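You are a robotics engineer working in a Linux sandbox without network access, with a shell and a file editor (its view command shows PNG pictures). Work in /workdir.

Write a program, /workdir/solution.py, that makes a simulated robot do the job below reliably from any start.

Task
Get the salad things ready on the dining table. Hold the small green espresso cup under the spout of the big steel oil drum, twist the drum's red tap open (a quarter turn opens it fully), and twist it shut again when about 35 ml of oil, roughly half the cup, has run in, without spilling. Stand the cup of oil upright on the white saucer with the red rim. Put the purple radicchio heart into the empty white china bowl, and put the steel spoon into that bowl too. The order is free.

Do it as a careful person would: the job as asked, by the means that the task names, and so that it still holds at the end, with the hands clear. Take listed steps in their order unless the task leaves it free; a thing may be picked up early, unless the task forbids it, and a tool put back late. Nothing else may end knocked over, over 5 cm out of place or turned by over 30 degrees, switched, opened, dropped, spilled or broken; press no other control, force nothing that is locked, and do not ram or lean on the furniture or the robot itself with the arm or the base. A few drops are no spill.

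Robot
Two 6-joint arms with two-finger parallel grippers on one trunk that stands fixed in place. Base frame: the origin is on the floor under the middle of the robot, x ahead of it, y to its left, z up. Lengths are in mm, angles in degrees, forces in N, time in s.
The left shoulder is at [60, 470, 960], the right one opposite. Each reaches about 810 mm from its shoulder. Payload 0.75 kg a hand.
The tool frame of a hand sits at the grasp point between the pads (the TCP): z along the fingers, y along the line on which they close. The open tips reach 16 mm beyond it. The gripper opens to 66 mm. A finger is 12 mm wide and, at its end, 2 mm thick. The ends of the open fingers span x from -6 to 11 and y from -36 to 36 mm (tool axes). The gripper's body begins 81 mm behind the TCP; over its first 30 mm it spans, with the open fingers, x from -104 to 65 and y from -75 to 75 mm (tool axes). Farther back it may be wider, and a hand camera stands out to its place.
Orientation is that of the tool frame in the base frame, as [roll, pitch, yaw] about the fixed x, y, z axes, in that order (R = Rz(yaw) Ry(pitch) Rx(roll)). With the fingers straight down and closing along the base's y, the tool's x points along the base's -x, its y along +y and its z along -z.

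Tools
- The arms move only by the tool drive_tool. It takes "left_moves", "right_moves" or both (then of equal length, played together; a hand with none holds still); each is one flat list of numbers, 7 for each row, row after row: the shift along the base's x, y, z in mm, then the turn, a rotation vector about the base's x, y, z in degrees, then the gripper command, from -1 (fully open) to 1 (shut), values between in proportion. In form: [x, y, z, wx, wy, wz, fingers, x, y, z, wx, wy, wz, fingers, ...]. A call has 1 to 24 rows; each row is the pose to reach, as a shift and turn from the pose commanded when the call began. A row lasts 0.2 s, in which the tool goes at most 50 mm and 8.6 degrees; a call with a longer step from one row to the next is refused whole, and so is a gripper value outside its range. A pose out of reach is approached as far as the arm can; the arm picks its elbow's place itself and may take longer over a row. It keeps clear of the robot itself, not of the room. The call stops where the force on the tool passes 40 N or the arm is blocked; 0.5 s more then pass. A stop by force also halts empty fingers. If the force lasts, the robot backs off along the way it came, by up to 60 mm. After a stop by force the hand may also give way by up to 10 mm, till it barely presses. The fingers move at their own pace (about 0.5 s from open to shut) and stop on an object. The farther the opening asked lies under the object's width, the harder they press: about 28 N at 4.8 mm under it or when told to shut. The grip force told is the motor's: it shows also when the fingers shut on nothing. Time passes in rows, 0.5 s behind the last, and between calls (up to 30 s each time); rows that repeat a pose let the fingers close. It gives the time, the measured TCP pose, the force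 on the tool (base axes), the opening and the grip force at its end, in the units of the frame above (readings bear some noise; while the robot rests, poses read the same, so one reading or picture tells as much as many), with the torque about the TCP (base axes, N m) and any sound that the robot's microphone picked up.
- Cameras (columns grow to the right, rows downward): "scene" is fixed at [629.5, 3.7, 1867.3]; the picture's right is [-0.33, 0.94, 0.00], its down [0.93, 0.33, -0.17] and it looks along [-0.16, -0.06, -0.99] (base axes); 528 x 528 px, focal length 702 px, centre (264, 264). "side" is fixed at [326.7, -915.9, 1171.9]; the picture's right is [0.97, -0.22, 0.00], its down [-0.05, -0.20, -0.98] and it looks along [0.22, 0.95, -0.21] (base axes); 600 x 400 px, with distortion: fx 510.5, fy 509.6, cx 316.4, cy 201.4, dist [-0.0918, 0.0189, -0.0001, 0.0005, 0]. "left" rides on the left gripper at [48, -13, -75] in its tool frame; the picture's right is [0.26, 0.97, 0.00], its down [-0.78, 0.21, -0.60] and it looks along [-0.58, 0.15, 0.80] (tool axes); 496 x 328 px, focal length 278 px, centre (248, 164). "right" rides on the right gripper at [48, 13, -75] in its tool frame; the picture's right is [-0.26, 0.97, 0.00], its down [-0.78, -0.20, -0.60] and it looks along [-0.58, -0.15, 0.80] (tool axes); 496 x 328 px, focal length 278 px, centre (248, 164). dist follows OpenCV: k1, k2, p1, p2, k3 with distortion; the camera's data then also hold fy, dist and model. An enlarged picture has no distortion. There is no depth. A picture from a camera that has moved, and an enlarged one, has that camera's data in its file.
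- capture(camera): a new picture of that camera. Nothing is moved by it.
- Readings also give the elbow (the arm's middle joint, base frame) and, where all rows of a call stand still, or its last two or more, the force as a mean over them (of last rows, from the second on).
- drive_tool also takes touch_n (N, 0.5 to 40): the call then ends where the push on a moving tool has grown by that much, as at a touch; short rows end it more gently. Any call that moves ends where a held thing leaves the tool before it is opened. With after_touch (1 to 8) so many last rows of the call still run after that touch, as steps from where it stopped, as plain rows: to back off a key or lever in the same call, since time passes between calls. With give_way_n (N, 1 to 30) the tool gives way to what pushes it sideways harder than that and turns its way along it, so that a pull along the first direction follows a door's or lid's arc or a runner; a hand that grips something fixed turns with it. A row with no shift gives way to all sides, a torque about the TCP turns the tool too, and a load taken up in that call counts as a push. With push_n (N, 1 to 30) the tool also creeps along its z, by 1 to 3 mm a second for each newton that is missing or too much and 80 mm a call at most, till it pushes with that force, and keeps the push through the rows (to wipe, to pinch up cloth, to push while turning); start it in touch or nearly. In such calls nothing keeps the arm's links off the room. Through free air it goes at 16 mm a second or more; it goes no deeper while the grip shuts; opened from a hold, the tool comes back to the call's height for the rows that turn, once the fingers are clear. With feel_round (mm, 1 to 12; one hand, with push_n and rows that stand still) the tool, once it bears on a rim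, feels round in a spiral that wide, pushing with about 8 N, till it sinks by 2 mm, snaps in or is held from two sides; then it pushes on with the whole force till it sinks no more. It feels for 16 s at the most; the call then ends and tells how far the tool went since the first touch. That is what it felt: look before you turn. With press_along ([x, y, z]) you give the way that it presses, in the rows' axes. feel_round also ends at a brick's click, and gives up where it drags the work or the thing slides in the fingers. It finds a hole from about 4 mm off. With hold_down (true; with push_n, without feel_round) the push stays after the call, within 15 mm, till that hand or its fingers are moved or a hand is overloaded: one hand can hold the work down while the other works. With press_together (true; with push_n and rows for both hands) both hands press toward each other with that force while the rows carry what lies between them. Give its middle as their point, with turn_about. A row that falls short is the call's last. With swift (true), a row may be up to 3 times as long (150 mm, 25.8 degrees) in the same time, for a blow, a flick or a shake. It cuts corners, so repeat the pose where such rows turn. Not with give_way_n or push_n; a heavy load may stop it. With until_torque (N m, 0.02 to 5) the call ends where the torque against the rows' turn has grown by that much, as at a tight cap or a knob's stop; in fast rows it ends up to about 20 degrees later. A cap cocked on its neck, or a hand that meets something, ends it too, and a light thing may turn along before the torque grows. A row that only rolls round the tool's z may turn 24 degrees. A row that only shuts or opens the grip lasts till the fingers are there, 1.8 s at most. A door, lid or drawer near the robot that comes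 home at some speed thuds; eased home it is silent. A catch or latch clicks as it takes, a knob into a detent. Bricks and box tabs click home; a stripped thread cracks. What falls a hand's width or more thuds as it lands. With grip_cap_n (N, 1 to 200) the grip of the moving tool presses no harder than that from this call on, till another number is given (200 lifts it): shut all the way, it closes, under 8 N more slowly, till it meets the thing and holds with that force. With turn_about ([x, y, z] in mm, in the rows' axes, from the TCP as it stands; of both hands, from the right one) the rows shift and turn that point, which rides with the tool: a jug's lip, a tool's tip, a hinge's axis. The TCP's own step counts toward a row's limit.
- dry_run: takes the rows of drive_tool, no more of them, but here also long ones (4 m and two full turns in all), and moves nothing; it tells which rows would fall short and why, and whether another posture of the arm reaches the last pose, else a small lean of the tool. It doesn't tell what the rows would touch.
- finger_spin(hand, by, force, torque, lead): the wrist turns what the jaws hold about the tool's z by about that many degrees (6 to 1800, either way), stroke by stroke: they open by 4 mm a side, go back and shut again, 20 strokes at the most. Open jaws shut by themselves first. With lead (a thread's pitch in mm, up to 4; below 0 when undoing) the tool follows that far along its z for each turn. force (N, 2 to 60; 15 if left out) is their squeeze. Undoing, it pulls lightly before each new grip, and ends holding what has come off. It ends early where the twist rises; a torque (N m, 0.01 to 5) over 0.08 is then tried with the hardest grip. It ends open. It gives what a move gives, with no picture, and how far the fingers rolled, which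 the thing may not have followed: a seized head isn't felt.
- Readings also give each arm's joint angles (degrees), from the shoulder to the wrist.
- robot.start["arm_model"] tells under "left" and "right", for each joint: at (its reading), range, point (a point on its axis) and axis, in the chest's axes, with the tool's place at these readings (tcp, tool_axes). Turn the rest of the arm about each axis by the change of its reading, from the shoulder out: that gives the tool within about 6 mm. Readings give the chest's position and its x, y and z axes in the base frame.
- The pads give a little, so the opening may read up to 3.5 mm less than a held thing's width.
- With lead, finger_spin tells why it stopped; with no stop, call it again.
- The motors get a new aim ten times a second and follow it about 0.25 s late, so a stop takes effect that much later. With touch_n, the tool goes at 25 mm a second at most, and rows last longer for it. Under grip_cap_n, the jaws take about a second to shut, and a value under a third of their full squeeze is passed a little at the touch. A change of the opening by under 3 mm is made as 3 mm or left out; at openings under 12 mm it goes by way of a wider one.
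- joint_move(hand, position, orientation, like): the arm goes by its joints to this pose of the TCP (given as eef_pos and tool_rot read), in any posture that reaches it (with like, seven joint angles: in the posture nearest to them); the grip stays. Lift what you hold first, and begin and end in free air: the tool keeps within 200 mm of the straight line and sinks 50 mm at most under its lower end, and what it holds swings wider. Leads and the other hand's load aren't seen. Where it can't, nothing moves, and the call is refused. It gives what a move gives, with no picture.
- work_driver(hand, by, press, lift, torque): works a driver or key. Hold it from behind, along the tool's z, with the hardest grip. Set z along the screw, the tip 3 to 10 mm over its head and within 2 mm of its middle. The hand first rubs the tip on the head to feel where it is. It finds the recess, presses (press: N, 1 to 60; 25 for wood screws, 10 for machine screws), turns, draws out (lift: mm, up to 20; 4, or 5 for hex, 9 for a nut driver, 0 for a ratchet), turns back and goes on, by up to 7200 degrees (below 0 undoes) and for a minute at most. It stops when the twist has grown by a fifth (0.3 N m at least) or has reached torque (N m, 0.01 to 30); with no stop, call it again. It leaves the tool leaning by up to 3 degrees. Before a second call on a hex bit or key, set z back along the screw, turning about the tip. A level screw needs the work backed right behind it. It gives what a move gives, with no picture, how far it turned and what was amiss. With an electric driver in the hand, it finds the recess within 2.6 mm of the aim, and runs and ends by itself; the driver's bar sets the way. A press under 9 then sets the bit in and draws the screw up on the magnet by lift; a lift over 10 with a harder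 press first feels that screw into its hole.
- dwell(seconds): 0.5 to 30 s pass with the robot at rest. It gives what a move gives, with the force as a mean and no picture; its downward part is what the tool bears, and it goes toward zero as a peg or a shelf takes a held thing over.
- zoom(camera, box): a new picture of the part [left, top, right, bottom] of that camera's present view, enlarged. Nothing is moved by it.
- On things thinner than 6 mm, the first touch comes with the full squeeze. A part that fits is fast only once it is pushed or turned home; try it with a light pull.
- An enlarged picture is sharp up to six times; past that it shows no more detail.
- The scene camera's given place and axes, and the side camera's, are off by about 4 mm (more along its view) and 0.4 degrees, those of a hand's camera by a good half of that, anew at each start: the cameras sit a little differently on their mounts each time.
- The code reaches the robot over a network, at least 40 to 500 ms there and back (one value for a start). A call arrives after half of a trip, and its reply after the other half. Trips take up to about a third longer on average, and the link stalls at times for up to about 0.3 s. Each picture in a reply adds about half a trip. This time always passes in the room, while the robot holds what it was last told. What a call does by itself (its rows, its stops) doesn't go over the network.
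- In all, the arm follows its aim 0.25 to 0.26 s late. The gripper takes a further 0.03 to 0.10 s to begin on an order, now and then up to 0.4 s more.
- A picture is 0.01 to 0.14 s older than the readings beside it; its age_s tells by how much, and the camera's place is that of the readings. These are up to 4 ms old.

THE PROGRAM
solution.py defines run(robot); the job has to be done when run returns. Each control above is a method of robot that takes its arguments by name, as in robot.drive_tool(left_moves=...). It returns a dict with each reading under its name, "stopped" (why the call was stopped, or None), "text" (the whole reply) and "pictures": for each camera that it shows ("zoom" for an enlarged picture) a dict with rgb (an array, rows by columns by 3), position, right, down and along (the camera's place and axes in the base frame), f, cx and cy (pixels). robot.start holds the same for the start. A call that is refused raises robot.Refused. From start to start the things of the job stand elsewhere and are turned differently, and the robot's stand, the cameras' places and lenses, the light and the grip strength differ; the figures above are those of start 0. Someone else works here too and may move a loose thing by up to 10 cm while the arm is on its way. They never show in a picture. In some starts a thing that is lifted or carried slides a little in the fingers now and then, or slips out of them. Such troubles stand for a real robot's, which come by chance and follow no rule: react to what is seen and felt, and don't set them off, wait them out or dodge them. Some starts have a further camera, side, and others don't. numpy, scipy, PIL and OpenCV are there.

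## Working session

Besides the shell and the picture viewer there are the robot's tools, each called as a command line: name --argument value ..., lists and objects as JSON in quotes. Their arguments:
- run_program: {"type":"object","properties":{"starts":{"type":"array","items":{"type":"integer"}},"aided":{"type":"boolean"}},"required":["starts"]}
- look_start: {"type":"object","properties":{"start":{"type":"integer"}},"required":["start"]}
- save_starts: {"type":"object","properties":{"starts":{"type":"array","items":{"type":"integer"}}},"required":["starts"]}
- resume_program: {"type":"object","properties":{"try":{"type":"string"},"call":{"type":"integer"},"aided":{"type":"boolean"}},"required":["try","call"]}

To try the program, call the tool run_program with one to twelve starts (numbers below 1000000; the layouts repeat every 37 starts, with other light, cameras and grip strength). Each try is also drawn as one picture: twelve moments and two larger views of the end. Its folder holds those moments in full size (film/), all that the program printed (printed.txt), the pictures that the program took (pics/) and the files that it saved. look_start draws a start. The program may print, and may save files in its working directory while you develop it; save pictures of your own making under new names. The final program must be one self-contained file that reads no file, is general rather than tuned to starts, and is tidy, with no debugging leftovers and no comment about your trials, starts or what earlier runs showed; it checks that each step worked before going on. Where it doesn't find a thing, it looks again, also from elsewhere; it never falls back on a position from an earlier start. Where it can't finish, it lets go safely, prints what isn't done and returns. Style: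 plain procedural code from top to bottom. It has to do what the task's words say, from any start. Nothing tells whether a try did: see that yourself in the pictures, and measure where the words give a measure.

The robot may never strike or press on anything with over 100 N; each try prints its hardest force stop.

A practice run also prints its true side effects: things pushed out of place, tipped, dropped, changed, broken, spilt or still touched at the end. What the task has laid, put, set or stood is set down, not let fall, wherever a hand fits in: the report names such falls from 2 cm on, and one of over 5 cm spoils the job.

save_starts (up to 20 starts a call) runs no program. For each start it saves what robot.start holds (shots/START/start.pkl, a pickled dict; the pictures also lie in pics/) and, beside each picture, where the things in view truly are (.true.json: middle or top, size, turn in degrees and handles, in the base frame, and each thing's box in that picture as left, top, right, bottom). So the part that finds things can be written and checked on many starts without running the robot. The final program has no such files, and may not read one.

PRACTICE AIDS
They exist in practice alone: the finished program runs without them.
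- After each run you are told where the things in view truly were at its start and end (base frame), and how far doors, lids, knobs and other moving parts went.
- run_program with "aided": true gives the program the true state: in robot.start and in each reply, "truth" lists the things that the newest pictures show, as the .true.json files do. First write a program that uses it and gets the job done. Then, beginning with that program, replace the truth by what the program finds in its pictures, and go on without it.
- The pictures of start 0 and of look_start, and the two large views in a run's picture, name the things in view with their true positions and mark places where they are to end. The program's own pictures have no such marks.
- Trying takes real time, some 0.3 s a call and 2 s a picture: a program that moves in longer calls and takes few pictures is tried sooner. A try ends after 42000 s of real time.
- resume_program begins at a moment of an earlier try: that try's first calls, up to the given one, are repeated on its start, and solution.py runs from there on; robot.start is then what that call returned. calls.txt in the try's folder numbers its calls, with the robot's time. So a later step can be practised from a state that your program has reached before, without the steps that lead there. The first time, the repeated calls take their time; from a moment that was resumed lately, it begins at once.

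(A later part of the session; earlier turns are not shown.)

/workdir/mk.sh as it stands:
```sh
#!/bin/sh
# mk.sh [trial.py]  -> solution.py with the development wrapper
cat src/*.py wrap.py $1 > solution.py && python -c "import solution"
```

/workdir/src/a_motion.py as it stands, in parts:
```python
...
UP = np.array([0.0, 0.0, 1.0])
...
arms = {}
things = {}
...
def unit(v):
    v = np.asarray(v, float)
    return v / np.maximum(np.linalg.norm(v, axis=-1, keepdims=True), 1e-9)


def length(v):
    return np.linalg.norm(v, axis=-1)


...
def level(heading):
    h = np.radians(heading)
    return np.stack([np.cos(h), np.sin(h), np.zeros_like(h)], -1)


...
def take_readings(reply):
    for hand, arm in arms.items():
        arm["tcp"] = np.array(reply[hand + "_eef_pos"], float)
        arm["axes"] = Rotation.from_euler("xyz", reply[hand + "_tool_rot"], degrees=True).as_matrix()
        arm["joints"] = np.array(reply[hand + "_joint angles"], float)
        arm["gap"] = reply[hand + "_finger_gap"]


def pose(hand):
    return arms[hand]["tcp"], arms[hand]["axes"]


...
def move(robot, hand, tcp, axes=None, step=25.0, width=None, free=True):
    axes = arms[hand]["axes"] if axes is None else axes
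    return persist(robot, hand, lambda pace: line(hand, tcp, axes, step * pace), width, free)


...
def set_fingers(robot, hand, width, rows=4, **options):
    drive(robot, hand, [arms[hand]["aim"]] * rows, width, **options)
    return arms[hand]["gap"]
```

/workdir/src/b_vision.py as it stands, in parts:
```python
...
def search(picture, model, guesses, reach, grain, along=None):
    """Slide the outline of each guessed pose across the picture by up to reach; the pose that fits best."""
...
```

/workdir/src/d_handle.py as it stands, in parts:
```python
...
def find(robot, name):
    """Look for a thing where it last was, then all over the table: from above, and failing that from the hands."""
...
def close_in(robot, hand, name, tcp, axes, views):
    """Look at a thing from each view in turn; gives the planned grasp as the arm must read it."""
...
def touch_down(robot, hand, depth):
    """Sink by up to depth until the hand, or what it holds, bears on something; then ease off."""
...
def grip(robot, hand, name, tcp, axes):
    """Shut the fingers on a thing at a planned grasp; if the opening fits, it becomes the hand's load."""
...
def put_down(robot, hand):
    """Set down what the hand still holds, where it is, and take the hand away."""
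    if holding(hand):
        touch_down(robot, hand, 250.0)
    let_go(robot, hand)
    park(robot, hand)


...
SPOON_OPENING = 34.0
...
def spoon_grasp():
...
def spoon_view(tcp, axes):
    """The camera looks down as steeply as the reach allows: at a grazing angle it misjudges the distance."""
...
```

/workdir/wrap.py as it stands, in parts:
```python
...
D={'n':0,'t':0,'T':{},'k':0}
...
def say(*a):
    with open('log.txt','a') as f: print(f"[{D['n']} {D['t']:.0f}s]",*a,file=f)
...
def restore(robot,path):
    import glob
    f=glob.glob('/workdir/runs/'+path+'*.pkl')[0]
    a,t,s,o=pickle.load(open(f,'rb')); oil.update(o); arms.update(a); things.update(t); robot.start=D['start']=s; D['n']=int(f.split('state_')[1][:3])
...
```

View /tmp/v.png

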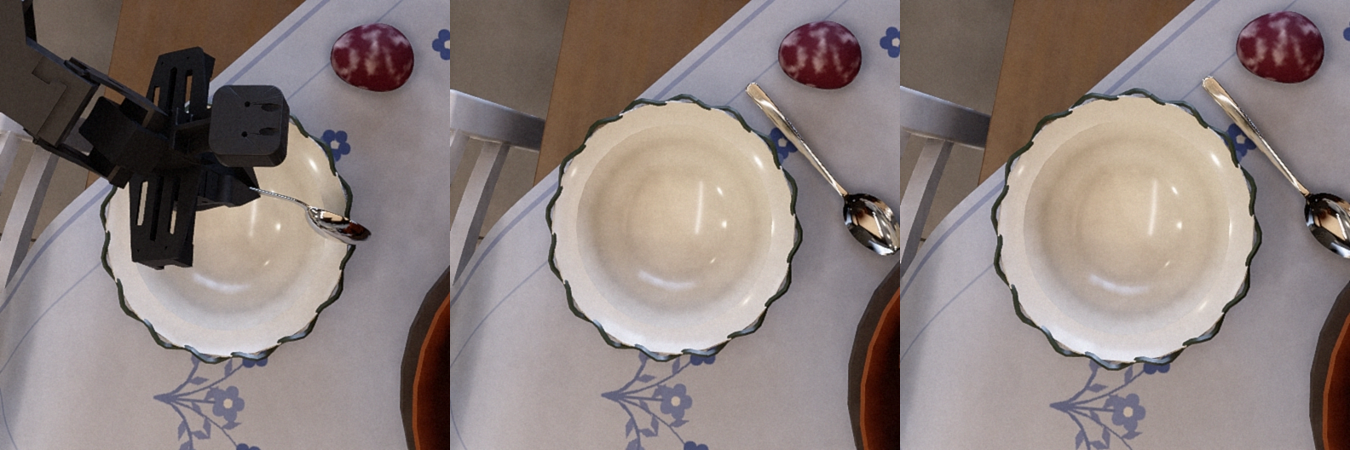

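```bash
cd /workdir; cat > /tmp/gaps.py <<'E'
import glob,re
for d in sorted(glob.glob('/workdir/runs/0[23]*_start*')):
    try: L=open(d+'/log.txt').read().split('\n')
    except: continue
    out=[];on=False
    for l in L:
        m=re.search(r'grip spoon True ([-\d.]+)',l)
        if m: on=True; out.append('| %s:'%m.group(1)); continue
        if on:
            m=re.search(r' r \d+ at .* gap ([-\d.]+)',l)
            if m:
                g=float(m.group(1))
                if g<20: out.append(m.group(1)+('S' if 'STOP' in l else ''))
            if 'REAR' in l: out.append('R')
            m=re.search(r'in bowl spoon (\w+)',l)
            if m: out.append(m.group(1)); on=False
    if out: print(d[-12:].lstrip('/s'),' '.join(out))
E
python /tmp/gaps.py | cut -c1-150
```

```text
026_start10 | 7.3: 7.3 7.3S 7.3S 7.3S False | 5.5: 5.5 5.5 5.5 True
026_start15 | 5.1: 5.0 5.0 4.6 True
026_start26 | 8.2: 7.9 7.9 2.0 True
026_start3 | 6.6: 6.6 6.6 6.6 True
030_start10 | 1.1: 1.1 1.1 1.1 True
030_start26 | 8.9: 8.9 8.9 8.6 True
031_start37 | 6.1: 6.1 6.1 5.9 5.9 5.9 5.9 True
031_start38 | 4.9: 4.9 4.9 4.6 4.6 4.9 4.6 True
031_start46 | 0.0: 0.0 0.0 0.0 0.0 0.0 0.0 True
031_start49 | 5.3: 5.1 5.1 4.9 4.9 4.9 4.9 True
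031_start56 | 0.0: 0.0 0.0 0.0 0.0 0.0 0.0 True
031_start63 | 1.7: 1.7 1.7 1.7 1.7 1.7 1.7 True
033_start38 | 5.7: 1.6 1.6 1.6 1.6 1.6 1.6 True
033_start39 | 5.9: 5.5 5.5 5.5 5.5 5.5 5.5 True
033_start41 | 5.8: 5.5 5.5 5.5 5.3 5.2 0.0 True
033_start42 | 6.8: 6.8 6.8 6.8 6.8 6.8 6.8 True
033_start43 | 4.5: 4.5 4.5 4.5 0.0 0.0 0.0 True
033_start63 | 1.7: 1.7 1.7 1.7 1.7 1.7 1.7 True
034_start38 | 5.4: 5.4 5.4 5.4 5.4 5.4 0.0 True
034_start42 | 4.4: 4.4 4.4 4.4 4.4 4.4 4.6 True
034_start44 | 5.9: 5.6 5.6 5.6 5.6 5.6 5.6 True
034_start45 | 4.9: 4.9 4.9 4.9 4.9 4.9 4.9 True
034_start47 | 6.2: 6.2 6.2 6.2 6.2 6.2 6.2 True
034_start48 | 6.0: 6.1 6.1 0.0 0.0 0.0 0.0 0.0 True
034_start50 | 5.1: 4.6 4.6 4.6 4.6 0.2 0.0 True
034_start51 | 7.0: 7.0 6.7 6.7 6.7 6.7 5.8 True
034_start52 | 5.7: 5.7 5.7 5.7 5.7 5.7 5.7 True
034_start53 | 5.0: 5.0 5.0 5.0 5.0 5.0 4.8 True
034_start54 | 4.4: 4.1 4.1 4.1 4.1 4.1 4.1 True
034_start63 | 7.0: 7.0 7.0 7.0 7.0 7.0 1.7 True
035_start40 | 5.0: 5.0 5.0 5.0 5.0 5.0 5.0 True
035_start55 | 0.0: 0.0 0.0 0.0 0.0 0.0 0.0 True
035_start57 | 4.6: 4.6 4.6 4.6 0.0 0.0 0.0 0.0 True
035_start58 | 6.0: 6.0 6.0S 6.0S 6.0 1.6 1.6 1.6 1.6 1.6 1.8 1.8 1.8 True
035_start59 | 5.4: 5.1 5.1 5.1 5.1 5.1 5.1 True
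035_start60 | 7.3: 7.3 7.3 7.3 7.3 6.6 0.0 True
035_start61 | 0.0: 0.0 0.0 0.0 0.0 0.0 0.0 True
035_start62 | 0.0: 0.0 0.0 0.0 0.0 0.0 0.0 True
035_start74 | 5.8: 5.8 5.8 5.8 5.8 5.8 1.4 True
035_start75 | 6.8: 6.8 6.8 6.8 6.8 6.8 6.8 True
035_start76 | 0.0: 0.0 0.0 0.0 0.0 0.0 0.0 False | 0.0: 0.0 0.0 0.0 0.0 0.0 0.0 False | 0.0: 0.0 0.0 0.0 0.0 0.0 0.0 True
035_start77 | 1.1: 0.0 0.0 0.0 0.0 0.0 0.0 True
036_start40 | 4.2: 4.2 3.9 0.0 0.0 0.0S 0.0 True
036_start58 | 0.0: 0.0 0.0S 0.0S 0.0S 0.0 0.0 0.0 0.0 0.0 True
036_start61 | 0.0: 0.0 0.0 0.0 0.0 0.0 0.0 True
036_start62 | 4.3: 4.3 4.1 4.1 0.0 0.0 0.0 True
036_start76 | 5.0: 5.0 5.0 5.0 5.0 0.0 0.0 True
036_start78 | 5.9: 5.5 0.0 0.0 0.0 0.0 0.0 True
036_start79 | 4.8: 4.8 4.8 4.8 4.8 4.8 4.8 True
036_start80 | 4.4: 4.4 4.4 4.4 4.4 4.4 4.4 True
036_start81 | 5.8: 5.8 5.8 5.8 5.8 5.8 5.4 True
036_start82 | 5.1: 5.1 5.1 5.1 5.1 4.8 0.0 True
036_start83 | 0.0: 0.0 0.0 0.0 0.0 0.0 0.0 True
036_start84 | 0.0: 0.0 0.0 0.0 0.0 0.0 0.0 True
039_start40 | 4.2: 4.2 4.2 3.9 3.9 3.9 3.9 True
039_start58 | 6.1: 6.1 6.1S 1.8 1.9 R 1.6 1.6 1.5 1.3 0.0 False
039_start61 | 0.0: 0.0 0.0 0.0 0.0 0.0 0.0 True
039_start62 | 0.0: 0.0 0.0 0.0 0.0 0.0 0.0 True
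039_start85 | 5.9: 5.9 6.2 6.2 0.0 0.0 0.0 0.0 True
039_start86 | 4.8: 4.8 4.8 4.8 4.8 4.8 0.0 True
039_start87 | 5.1: 5.1 5.1 5.1 5.1 5.1 0.0 True
039_start88 | 0.0: 0.0 0.0 0.0 0.0 0.0 0.0 True
039_start89 | 5.5: 5.5 5.5 5.5 5.5 5.5 0.0 True
039_start90 | 0.0: 0.0 0.0 0.0 0.0 0.0 0.0 True
039_start91 | 5.0: 4.8 4.8 4.7 4.7 4.7 4.7 True
039_start92 | 0.0: 0.0 0.0 0.0 0.0 0.0 0.0 True
```

```bash
cd /workdir && sed -n 24,45p runs/039_start58/calls.txt | cut -c1-160; cat > tr8.py <<'E'

def trial(robot):
    r=robot.capture(camera="right"); say(D['T'].get('spoon'))
    r=robot.capture(camera="scene"); say(D['T'].get('spoon'))
E
./mk.sh tr8.py
```

```text
24 29.3 s drive_tool
25 31.9 s drive_tool
26 33.7 s drive_tool
27 35.9 s drive_tool
28 38.1 s drive_tool
29 39.9 s drive_tool
30 43.8 s drive_tool
31 43.9 s zoom
32 46.9 s drive_tool
33 48.9 s drive_tool
34 50.3 s drive_tool
35 52.5 s drive_tool
36 54.1 s drive_tool
37 56.3 s drive_tool
38 61.7 s drive_tool
39 62.6 s joint_move
40 62.7 s zoom
41 63.0 s zoom
42 65.2 s capture
43 67.5 s zoom
44 73.7 s drive_tool
45 76.9 s drive_tool
```

resume_program --try "039_start58" --call 27 --aided true

```text
start 58: the program ran to its end; ended at 36 s after 2 calls; force stops 1, the hardest at 40 N; side effects: dessert spoon is still touched; picture: runs/040_start58/film.png
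truly, at the start (base frame, mm): espresso cup middle [458.0, 103.0, 816.0], turned -48.0 degrees; saucer middle [382.0, 28.0, 797.0], turned 135.0 degrees; radicchio heart middle [658.0, -35.0, 816.0], turned 135.0 degrees; china bowl middle [700.0, -219.0, 829.0], turned 135.0 degrees; spoon middle [491.0, -75.0, 799.0], turned -138.0 degrees; oil tap middle [592.0, 54.0, 904.0], turned to 0.0 degrees (shut 0.0, open 90.0)
truly, at the end (base frame, mm): espresso cup middle [458.0, 103.0, 816.0], turned -48.0 degrees; saucer middle [382.0, 28.0, 797.0], turned 135.0 degrees; radicchio heart middle [658.0, -35.0, 816.0], turned 135.0 degrees; china bowl middle [700.0, -219.0, 829.0], turned 135.0 degrees; spoon middle [493.0, -76.0, 856.0], turned -132.0 degrees; oil tap middle [592.0, 54.0, 904.0], turned to 0.0 degrees (shut 0.0, open 90.0); board game box middle [743.0, 205.0, 816.0], turned 135.0 degrees; oil drum middle [718.0, 181.0, 1032.0], turned -45.0 degrees; peach middle [899.0, -109.0, 915.0], turned -85.0 degrees; peach middle [905.0, -31.0, 918.0], turned 40.0 degrees; peach middle [933.0, -76.0, 968.0], turned -130.0 degrees
truly, parts that move: oil tap turns from 0 (shut) to 90 (open) degrees: 0 at the start, 0 to 0 on the way, 0 at the end
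```

resume_program --try "039_start58" --call 28 --aided true

```text
start 58: the program ran to its end; ended at 39 s after 2 calls; force stops 1, the hardest at 40 N; side effects: dessert spoon is still touched; picture: runs/041_start58/film.png
truly, at the start (base frame, mm): espresso cup middle [458.0, 103.0, 816.0], turned -48.0 degrees; saucer middle [382.0, 28.0, 797.0], turned 135.0 degrees; radicchio heart middle [658.0, -35.0, 816.0], turned 135.0 degrees; china bowl middle [700.0, -219.0, 829.0], turned 135.0 degrees; spoon middle [491.0, -75.0, 799.0], turned -138.0 degrees; oil tap middle [592.0, 54.0, 904.0], turned to 0.0 degrees (shut 0.0, open 90.0)
truly, at the end (base frame, mm): espresso cup middle [458.0, 103.0, 816.0], turned -48.0 degrees; saucer middle [382.0, 28.0, 797.0], turned 135.0 degrees; radicchio heart middle [658.0, -35.0, 816.0], turned 135.0 degrees; china bowl middle [700.0, -219.0, 829.0], turned 135.0 degrees; spoon middle [516.0, -59.0, 962.0], turned -3.0 degrees; oil tap middle [592.0, 54.0, 904.0], turned to 0.0 degrees (shut 0.0, open 90.0); oil drum middle [718.0, 181.0, 1032.0], turned -45.0 degrees; board game box middle [743.0, 205.0, 816.0], turned 135.0 degrees; peach middle [899.0, -109.0, 915.0], turned -85.0 degrees; peach middle [905.0, -31.0, 918.0], turned 40.0 degrees; oil drum lid middle [743.0, 206.0, 1214.0], turned -45.0 degrees; peach middle [933.0, -76.0, 968.0], turned -130.0 degrees
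truly, parts that move: oil tap turns from 0 (shut) to 90 (open) degrees: 0 at the start, 0 to 0 on the way, 0 at the end
```

resume_program --try "039_start58" --call 30 --aided true

```text
start 58: the program ran to its end; ended at 44 s after 2 calls; force stops 1, the hardest at 40 N; side effects: tureen was pushed out of place; dessert spoon is still touched; picture: runs/042_start58/film.png
truly, at the start (base frame, mm): espresso cup middle [458.0, 103.0, 816.0], turned -48.0 degrees; saucer middle [382.0, 28.0, 797.0], turned 135.0 degrees; radicchio heart middle [658.0, -35.0, 816.0], turned 135.0 degrees; china bowl middle [700.0, -219.0, 829.0], turned 135.0 degrees; spoon middle [491.0, -75.0, 799.0], turned -138.0 degrees; oil tap middle [592.0, 54.0, 904.0], turned to 0.0 degrees (shut 0.0, open 90.0)
truly, at the end (base frame, mm): espresso cup middle [458.0, 103.0, 816.0], turned -48.0 degrees; saucer middle [382.0, 28.0, 797.0], turned 135.0 degrees; radicchio heart middle [658.0, -35.0, 816.0], turned 135.0 degrees; china bowl middle [688.0, -200.0, 829.0], turned 103.0 degrees; spoon middle [707.0, -181.0, 924.0], turned 26.0 degrees; peach middle [899.0, -109.0, 915.0], turned -85.0 degrees; oil tap middle [592.0, 54.0, 904.0], turned to 0.0 degrees (shut 0.0, open 90.0); peach middle [905.0, -31.0, 918.0], turned 40.0 degrees; peach middle [933.0, -76.0, 968.0], turned -130.0 degrees; peach middle [963.0, -149.0, 917.0], turned -97.0 degrees; peach middle [964.0, -76.0, 901.0], turned -94.0 degrees; terracotta bowl middle [965.0, -74.0, 902.0], turned 147.0 degrees; wooden riser middle [965.0, -74.0, 824.0], turned 135.0 degrees; peach middle [1005.0, -109.0, 970.0], turned 139.0 degrees; peach middle [973.0, 1.0, 917.0], turned 27.0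 degrees; embroidered table cloth middle [987.0, -102.0, 789.0], its own corners [[1340.0, 321.0, 739.0], [553.0, 261.0, 790.0], [650.0, -509.0, 698.0], [1419.0, -466.0, 790.0]], 100% lying open
truly, parts that move: oil tap turns from 0 (shut) to 90 (open) degrees: 0 at the start, 0 to 0 on the way, 0 at the end
```

```bash
cd /workdir && cat runs/04[012]_start58/log.txt | cut -c1-250; ls runs/040_start58/pics runs/042_start58/film; python -c "
from PIL import Image
import glob
o=Image.new('RGB',(1500,860))
for i,r in enumerate(('040','041','042')):
    f=sorted(glob.glob('runs/%s_start58/pics/*_right.png'%r))[-1]; o.paste(Image.open(f).convert('RGB'),(500*i,0))
    f=sorted(glob.glob('runs/%s_start58/pics/*_scene.png'%r))[-1]; o.paste(Image.open(f).convert('RGB').crop((60,60,360,360)).resize((500,500)),(500*i,340))
o.save('/tmp/v.png')"
```

```text
[1 36s] {'name': 'spoon', 'centre': [493.0, -76.0, 856.0], 'size': [189.0, 39.0, 18.0], 'yaw': -132.0, 'tilt': 19, 'foot_top_z': [840.0, 873.0], 'handles': [[510.0, -57.0, 856.0]]}
[2 36s] {'name': 'spoon', 'centre': [493.0, -76.0, 856.0], 'size': [189.0, 39.0, 18.0], 'yaw': -132.0, 'tilt': 19, 'foot_top_z': [840.0, 873.0], 'handles': [[510.0, -57.0, 856.0]]}
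[2 36s] end
[1 38s] {'name': 'spoon', 'centre': [516.0, -59.0, 962.0], 'size': [189.0, 39.0, 18.0], 'yaw': -3.0, 'tilt': 102, 'foot_top_z': [866.0, 1058.0], 'handles': [[508.0, -59.0, 987.0]]}
[2 38s] {'name': 'spoon', 'centre': [516.0, -59.0, 962.0], 'size': [189.0, 39.0, 18.0], 'yaw': -3.0, 'tilt': 102, 'foot_top_z': [866.0, 1058.0], 'handles': [[508.0, -59.0, 987.0]]}
[2 38s] end
[1 44s] {'name': 'spoon', 'centre': [707.0, -181.0, 924.0], 'size': [189.0, 39.0, 18.0], 'yaw': 26.0, 'tilt': 112, 'foot_top_z': [857.0, 992.0], 'handles': [[687.0, -191.0, 938.0]]}
[2 44s] {'name': 'spoon', 'centre': [707.0, -181.0, 924.0], 'size': [189.0, 39.0, 18.0], 'yaw': 26.0, 'tilt': 112, 'foot_top_z': [857.0, 992.0], 'handles': [[687.0, -191.0, 938.0]]}
[2 44s] end
runs/040_start58/pics:
035_right.json
035_right.png
036_scene.json
036_scene.png

runs/042_start58/film:
00_34s.png
01_34s.png
02_40s.png
03_40s.png
04_40s.png
05_40s.png
06_44s.png
07_44s.png
08_44s.png
09_44s.png
10_44s.png
11_44s.png
```

View /tmp/v.png

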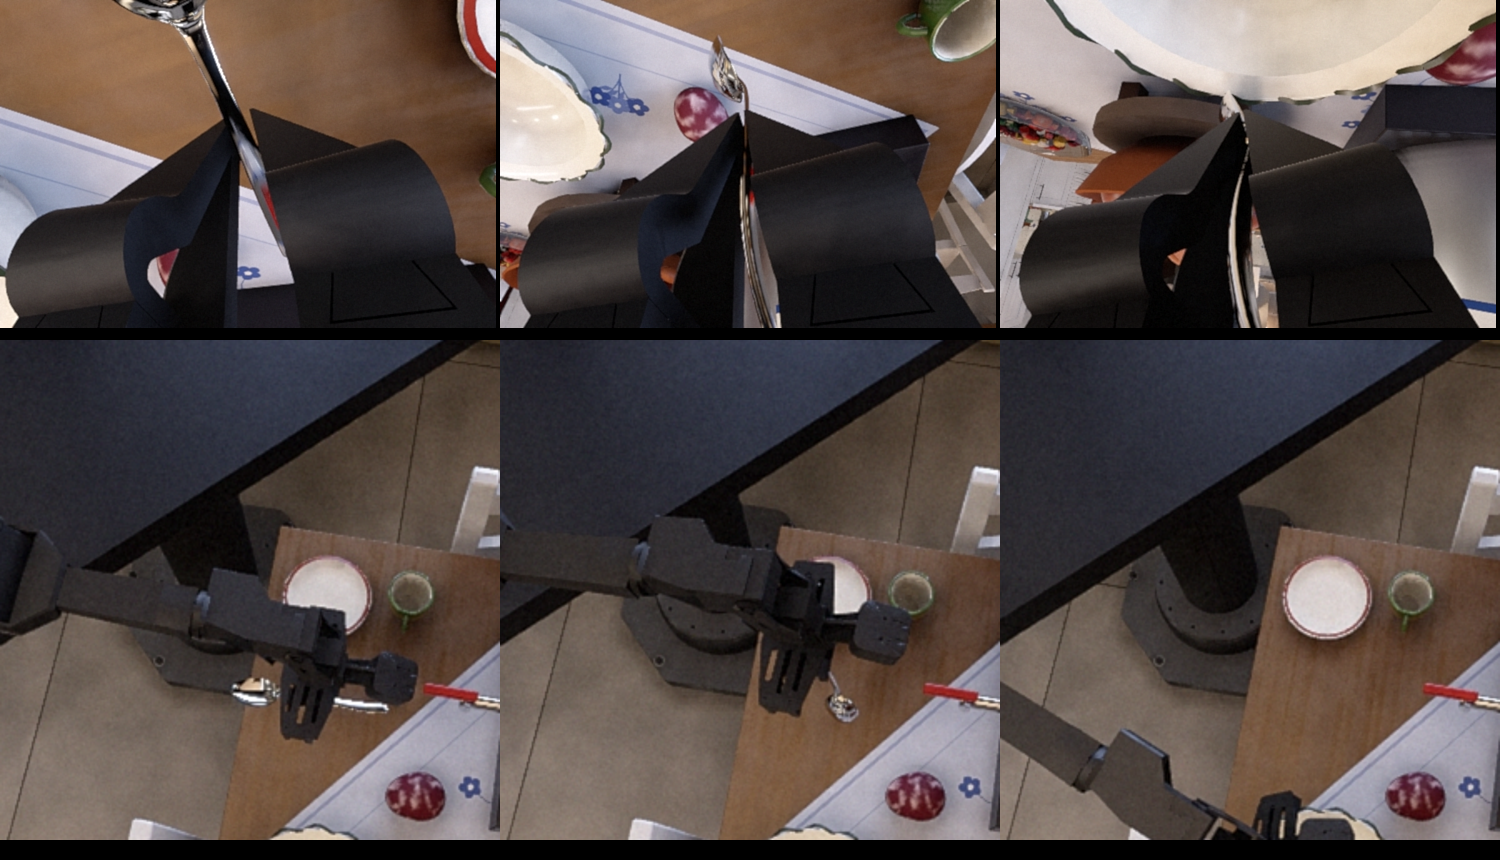

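```bash
cd /workdir && cat > tr8.py <<'E'

def trial(robot):
    restore(robot,'039_start58/state_014'); take_readings(robot.r.start)
    for along in (8.0,16.0,22.0):
        find(robot,'spoon'); spoon=things['spoon']
        tcp,axes=spoon_grasp()
        a=(tcp+5*axes[:,2]-spoon[:3])@level(spoon[3]); tcp=tcp+(along-a)*level(spoon[3])
        goal = close_in(robot, "right", "spoon", tcp, axes, [spoon_view(tcp, axes)])
        ok=(goal and move(robot, "right", goal[0] + 35 * UP, goal[1], width=SPOON_OPENING)
            and move(robot, "right", goal[0] + 10 * UP, goal[1], step=10.0, free=False) and touch_down(robot, "right", 32.0)
            and move(robot, "right", pose("right")[0] - 9 * abs(axes[2, 1]) * UP, width=SPOON_OPENING - 18, free=False)
            and grip(robot, "right", "spoon", tcp, axes))
        def tell(tag):
            robot.capture(camera='right'); t=D['T']['spoon']; c=np.array(t['centre']); h=np.array(t['handles'][0]); u=unit(c-h)
            tip=pose('right')[0]+10*pose('right')[1][:,2]
            say(tag,along,'gap',arms['right']['gap'],'along %.1f'%((tip-c)@u),'slope %.0f'%np.degrees(np.arcsin(u[2])),t['tilt'],t['foot_top_z'])
        tell('gripped')
        move(robot,'right',pose('right')[0]+30*UP); tell('lifted')
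        for cap in (6.0,2.0,1.0):
            set_fingers(robot,'right',0.0,10,grip_cap_n=cap); tell('cap%.0f'%cap)
        put_down(robot,'right')
E
./mk.sh tr8.py
```

```text
(no output)
```

resume_program --try "039_start58" --call 14 --aided true

```text
start 58: the program ran to its end; ended at 189 s after 100 calls; force stops 0; side effects: none; picture: runs/043_start58/film.png
truly, at the start (base frame, mm): espresso cup middle [458.0, 103.0, 816.0], turned -48.0 degrees; saucer middle [382.0, 28.0, 797.0], turned 135.0 degrees; radicchio heart middle [658.0, -35.0, 816.0], turned 135.0 degrees; china bowl middle [700.0, -219.0, 829.0], turned 135.0 degrees; spoon middle [491.0, -75.0, 799.0], turned -138.0 degrees; oil tap middle [592.0, 54.0, 904.0], turned to 0.0 degrees (shut 0.0, open 90.0)
truly, at the end (base frame, mm): espresso cup middle [458.0, 103.0, 816.0], turned -48.0 degrees; saucer middle [382.0, 28.0, 797.0], turned 135.0 degrees; radicchio heart middle [658.0, -35.0, 816.0], turned 135.0 degrees; china bowl middle [700.0, -219.0, 829.0], turned 135.0 degrees; spoon middle [492.0, -66.0, 799.0], turned -137.0 degrees; oil drum middle [718.0, 181.0, 1032.0], turned -45.0 degrees; oil tap middle [592.0, 54.0, 904.0], turned to -0.0 degrees (shut 0.0, open 90.0)
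truly, parts that move: oil tap turns from 0 (shut) to 90 (open) degrees: 0 at the start, 0 to 0 on the way, -0 at the end
```

```bash
cd /workdir && grep -E "gripped|lifted|cap|near" runs/043_start58/log.txt | cut -c1-150
```

```text
[18 18s] near spoon [492.2 -69.3 799.  219.6   0.   -0. ] q0.90 true [ 491.  -75.  799. -138.    0.] err [ 1.2  5.7 -0. ]
[27 34s] gripped 8.0 gap 4.6 along 3.2 slope 0 9 [787.0, 811.0]
[29 35s] lifted 8.0 gap 4.6 along 3.0 slope 0 10 [811.0, 835.0]
[31 38s] cap6 8.0 gap 4.8 along 3.3 slope 0 10 [813.0, 839.0]
[33 41s] cap2 8.0 gap 5.0 along 2.9 slope 0 10 [814.0, 841.0]
[35 43s] cap1 8.0 gap 5.0 along 3.0 slope 0 10 [815.0, 842.0]
[52 79s] near spoon [494.4 -70.2 798.9 220.1   0.   -0. ] q0.86 true [ 492.  -75.  799. -137.    0.] err [ 2.4  4.8 -0.1]
[61 95s] gripped 16.0 gap 3.9 along 9.4 slope 0 14 [785.0, 813.0]
[63 96s] lifted 16.0 gap 3.9 along 9.0 slope 0 14 [811.0, 837.0]
[65 99s] cap6 16.0 gap 4.0 along 8.8 slope 2 14 [814.0, 843.0]
[67 102s] cap2 16.0 gap 4.3 along 9.3 slope 0 14 [814.0, 844.0]
[69 105s] cap1 16.0 gap 4.3 along 8.9 slope 0 14 [816.0, 845.0]
[85 138s] near spoon [489.4 -71.2 799.  219.1   0.   -0. ] q0.80 true [ 493.  -71.  799. -136.   17.] err [-3.6 -0.2 -0. ]
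[94 154s] gripped 22.0 gap 3.4 along 21.1 slope 0 17 [784.0, 814.0]
[96 155s] lifted 22.0 gap 3.4 along 21.6 slope 0 18 [809.0, 839.0]
[98 158s] cap6 22.0 gap 3.8 along 21.2 slope 0 18 [813.0, 843.0]
[100 161s] cap2 22.0 gap 4.0 along 21.9 slope 0 18 [814.0, 845.0]
[102 164s] cap1 22.0 gap 4.0 along 20.6 slope 0 18 [815.0, 846.0]
```

```bash
cd /workdir && python -c "
from PIL import Image
o=Image.new('RGB',(1350,500))
o.paste(Image.open('runs/039_start58/pics/058_right.png').convert('RGB').resize((756,500)),(0,0))
o.paste(Image.open('runs/039_start58/o048_02_spoon.png').convert('RGB').resize((500,500)),(800,0))
o.save('/tmp/v.png')"; cat tp3.py
```

```text
import warnings; warnings.simplefilter('ignore')
exec(open('tv.py').read().split("def one")[0])
def hdr(axes): return (Rotation.from_matrix(axes).as_euler('ZYZ',degrees=True)-[0,90,0]).round().astype(int)
def rep(h,tcp,axes,w,skip=()):
    q=arm_joints(h,tcp,axes); c=clearances(spread(hand_points(w),tcp,axes),skip)
    return f'hdr{hdr(axes)} q{q.round().astype(int)[[1,3,4,5,6]]} clr {c[0]:.0f}/{c[1:].min():.0f}'
def one(a):
    s,b=a
    layout(s); arms['right']={}; out=''
    bias=b*unit((things['bowl'][:3]-SHOULDER['right'])*[1,1,0])
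    for n,g,w in (('spoon',spoon_grasp,SPOON_OPENING),('radicchio',radicchio_grasp,66)):
        tcp,axes=g(); f=0; out+=f'{s:2d} {n[:3]} {f:5.0f} '+rep('right',tcp,axes,w,[n])
        if n=='spoon': out+=f' side {np.degrees(np.arcsin(axes[2,1])):.0f} x {local(tcp,things[n])[0]:.0f}'; v=spoon_view(tcp,axes); out+=f' pitch {v[2]:.0f} elev {np.degrees(np.arcsin(-view_pose(tcp,axes,*v)[1][2]@[-.6,0,.8])):.0f}'
        else: out+=f' w {2*length(axes[:,1]@axes_of(things[n])*RADICCHIO_RADII):.0f} off {(things[n][:3]-tcp)@axes}'
        arms['right'].update(load=(placed(HOLDS[n][3],things.pop(n))-tcp)@axes,bias=(bias,np.eye(3)))
        tcp,axes=place_in_bowl(n,w); H=spread(arms['right']['load'],tcp,axes); B=things['bowl']
        out+=' | put '+rep('right',tcp+bias,axes,w)[:-6]+f' clr {clearances(spread(hand_points(w),tcp,axes)).min():.0f} gap {clearances(H).min():.0f}'
        if n=='spoon':
            d=H[9]-H[-1]; out+=f' head {(H[9]-[*B[:2],797]).round()} slope {np.degrees(np.arcsin(-d[2]/length(d))):.0f} yaw {heading_of(d):.0f} zmid {H[13,2]:.0f}\n'
            yaw=heading_of(d); things['spoon']=np.r_[np.r_[B[:2],843]-38*level(yaw),yaw,33*level(yaw+90)[:2]]
        else: out+=f' at {(H.mean(0)-[*B[:2],824]).round()}'
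    return out
if __name__=='__main__':
    from multiprocessing import Pool
    for o in Pool(2).map(one,eval(sys.argv[1])): print(o)
```

View /tmp/v.png

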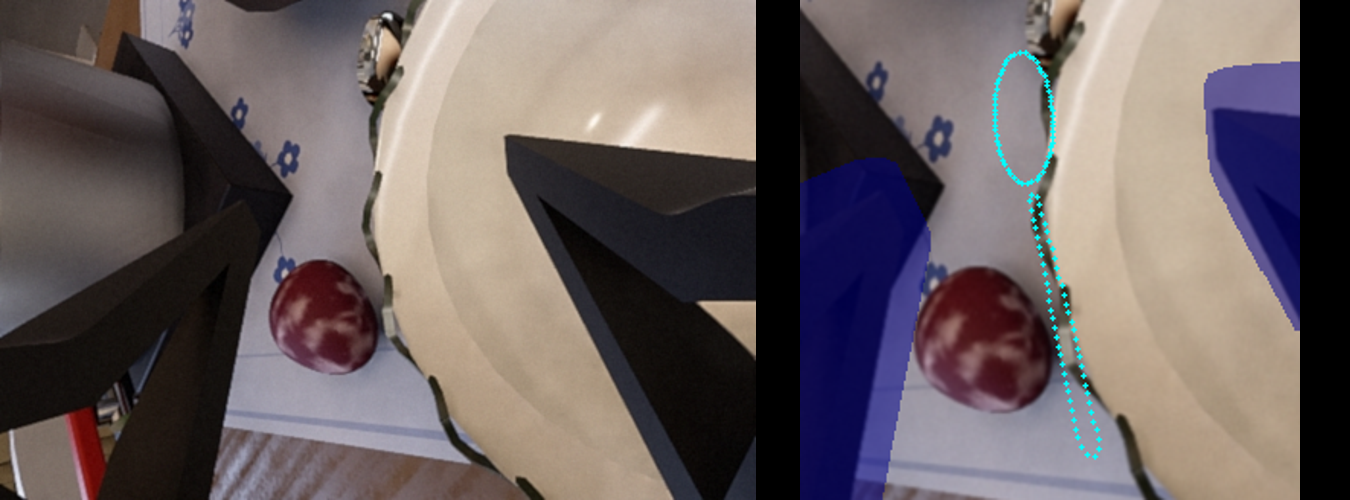

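```bash
cd /workdir
python - <<'E'
s=open('tp3.py').read()
s=s.replace("zmid {H[13,2]:.0f}\\n'","zmid {H[13,2]:.0f} hang {length((tcp+95*axes[:,2]-B[:3])[:2]):.0f} tcp {(tcp-B[:3]).round()}\\n'")
s=s.replace("for o in Pool(2).map(one,eval(sys.argv[1])): print(o)","for o in Pool(2).map(one,eval(sys.argv[1])): print(o if len(sys.argv)<3 else o.split('\\n')[0])")
open('tp3.py','w').write(s)
E
cp -r src src_039; time python tp3.py "[(s,0) for s in range(0,27,2)]+[(21,0),(3,0)]" s | sed 's/  */ /g'
```

```text
 0 spo 0 hdr[31 73 0] q[46 70 -1 48 4] clr 0/16 side -0 x -0 pitch 16 elev 53 | put hdr[22 47 0] q[61 41 1 36 -1] clr clr 11 gap 2 head [-17. -7. 14.] slope 25 yaw -158 zmid 847 hang 97 tcp [ 30. 12. -14.]
 2 spo 0 hdr[22 88 0] q[57 45 -1 76 18] clr 2/57 side -0 x -3 pitch 0 elev 51 | put hdr[ 5 53 42] q[ 56 47 -14 41 66] cl clr 9 gap 2 head [-20. 7. 16.] slope 24 yaw 138 zmid 847 hang 79 tcp [ 16. -35. -12.]
 4 spo 0 hdr[29 89 0] q[57 46 0 76 6] clr 2/18 side -0 x -2 pitch 0 elev 52 | put hdr[ 3 53 43] q[ 56 47 -16 43 70] cl clr 9 gap 2 head [-19. 7. 16.] slope 25 yaw 135 zmid 847 hang 78 tcp [ 14. -35. -13.]
 6 spo 0 hdr[30 90 0] q[53 53 0 74 15] clr 2/44 side -0 x -4 pitch 0 elev 53 | put hdr[ 0 53 -135] q[ 56 48 -19 43 -103] cl clr 9 gap 2 head [-18. 11. 16.] slope 24 yaw 129 zmid 847 hang 78 tcp [ 12. -37. -12.]
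 8 spo 0 hdr[13 90 0] q[56 47 0 77 27] clr 2/63 side -0 x -4 pitch 0 elev 53 | put hdr[ 1 54 46] q[ 56 47 -17 44 75] cl clr 9 gap 2 head [-19. 11. 17.] slope 24 yaw 130 zmid 847 hang 76 tcp [ 12. -36. -12.]
10 spo 0 hdr[53 75 0] q[58 45 2 62 -6] clr 0/38 side 0 x -6 pitch 10 elev 48 | put hdr[ 18 44 133] q[ 62 36 -16 38 156] clr clr 10 gap 2 head [ 4. -13. 18.] slope 40 yaw -94 zmid 863 hang 83 tcp [-3. 34. 3.]
12 spo 0 hdr[-50 90 0] q[47 65 0 68 88] clr 2/45 side -0 x -4 pitch 6 elev 59 | put hdr[ 9 53 46] q[ 56 47 -10 42 63] cl clr 9 gap 2 head [-21. 9. 17.] slope 24 yaw 137 zmid 847 hang 76 tcp [ 16. -34. -12.]
14 spo 0 hdr[-3 76 20] q[ 59 44 -11 68 72] clr -1/52 side 5 x -6 pitch 8 elev 48 | put hdr[ 33 47 120] q[ 62 34 10 41 105] cl clr 8 gap 3 head [ 8. -26. 24.] slope 29 yaw -71 zmid 860 hang 68 tcp [-19. 23. 1.]
16 spo 0 hdr[ 1 90 0] q[53 53 0 74 39] clr 2/49 side 0 x -4 pitch 0 elev 53 | put hdr[ 15 53 135] q[ 60 39 -9 45 150] cl clr 9 gap 2 head [-15. -16. 16.] slope 24 yaw -114 zmid 847 hang 78 tcp [ 2. 38. -12.]
18 spo 0 hdr[36 90 0] q[56 47 0 77 0] clr 2/19 side -0 x -5 pitch 0 elev 53 | put hdr[ 3 53 -133] q[ 55 48 -16 42 -106] cl clr 9 gap 2 head [-19. 12. 17.] slope 23 yaw 131 zmid 847 hang 77 tcp [ 13. -36. -12.]
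20 spo 0 hdr[45 90 0] q[57 45 0 77 -7] clr 2/29 side -0 x -3 pitch 0 elev 53 | put hdr[ 4 53 45] q[ 56 48 -16 43 71] cl clr 9 gap 2 head [-20. 10. 17.] slope 24 yaw 133 zmid 847 hang 77 tcp [ 13. -35. -12.]
22 spo 0 hdr[46 87 0] q[57 45 1 74 -9] clr 2/22 side -0 x -3 pitch 2 elev 52 | put hdr[ 18 53 -40] q[ 60 40 -6 44 -29] cl clr 9 gap 2 head [-19. -14. 16.] slope 23 yaw -118 zmid 847 hang 78 tcp [ 2. 37. -13.]
24 spo 0 hdr[30 90 0] q[56 48 0 76 5] clr 2/19 side 0 x -5 pitch 0 elev 53 | put hdr[ 8 53 -134] q[ 56 47 -11 41 -116] cl clr 9 gap 2 head [-20. 9. 16.] slope 24 yaw 137 zmid 847 hang 78 tcp [ 17. -35. -12.]
26 spo 0 hdr[54 61 0] q[ 60 45 10 47 -19] clr -1/32 side 0 x -8 pitch 20 elev 44 | put hdr[ 11 44 -100] q[ 62 35 -10 38 -86] cl clr 7 gap 3 head [ 1. 31. 31.] slope 26 yaw 86 zmid 862 hang 55 tcp [-14. -27. 3.]
21 spo 0 hdr[42 87 0] q[57 45 0 75 1] clr 2/27 side 0 x -3 pitch 2 elev 52 | put hdr[-2 52 41] q[ 56 47 -22 44 78] cl clr 9 gap 2 head [-21. 10. 17.] slope 24 yaw 132 zmid 847 hang 79 tcp [ 11. -36. -12.]
 3 spo 0 hdr[50 70 0] q[ 59 45 4 57 -13] clr -0/50 side 0 x -7 pitch 14 elev 47 | put hdr[ 10 44 -100] q[ 63 35 -11 38 -85] cl clr 7 gap 3 head [-7. 35. 37.] slope 20 yaw 93 zmid 862 hang 55 tcp [-14. -28. 2.]
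real	0m48.404s
user	1m17.608s
sys	0m16.908s
```

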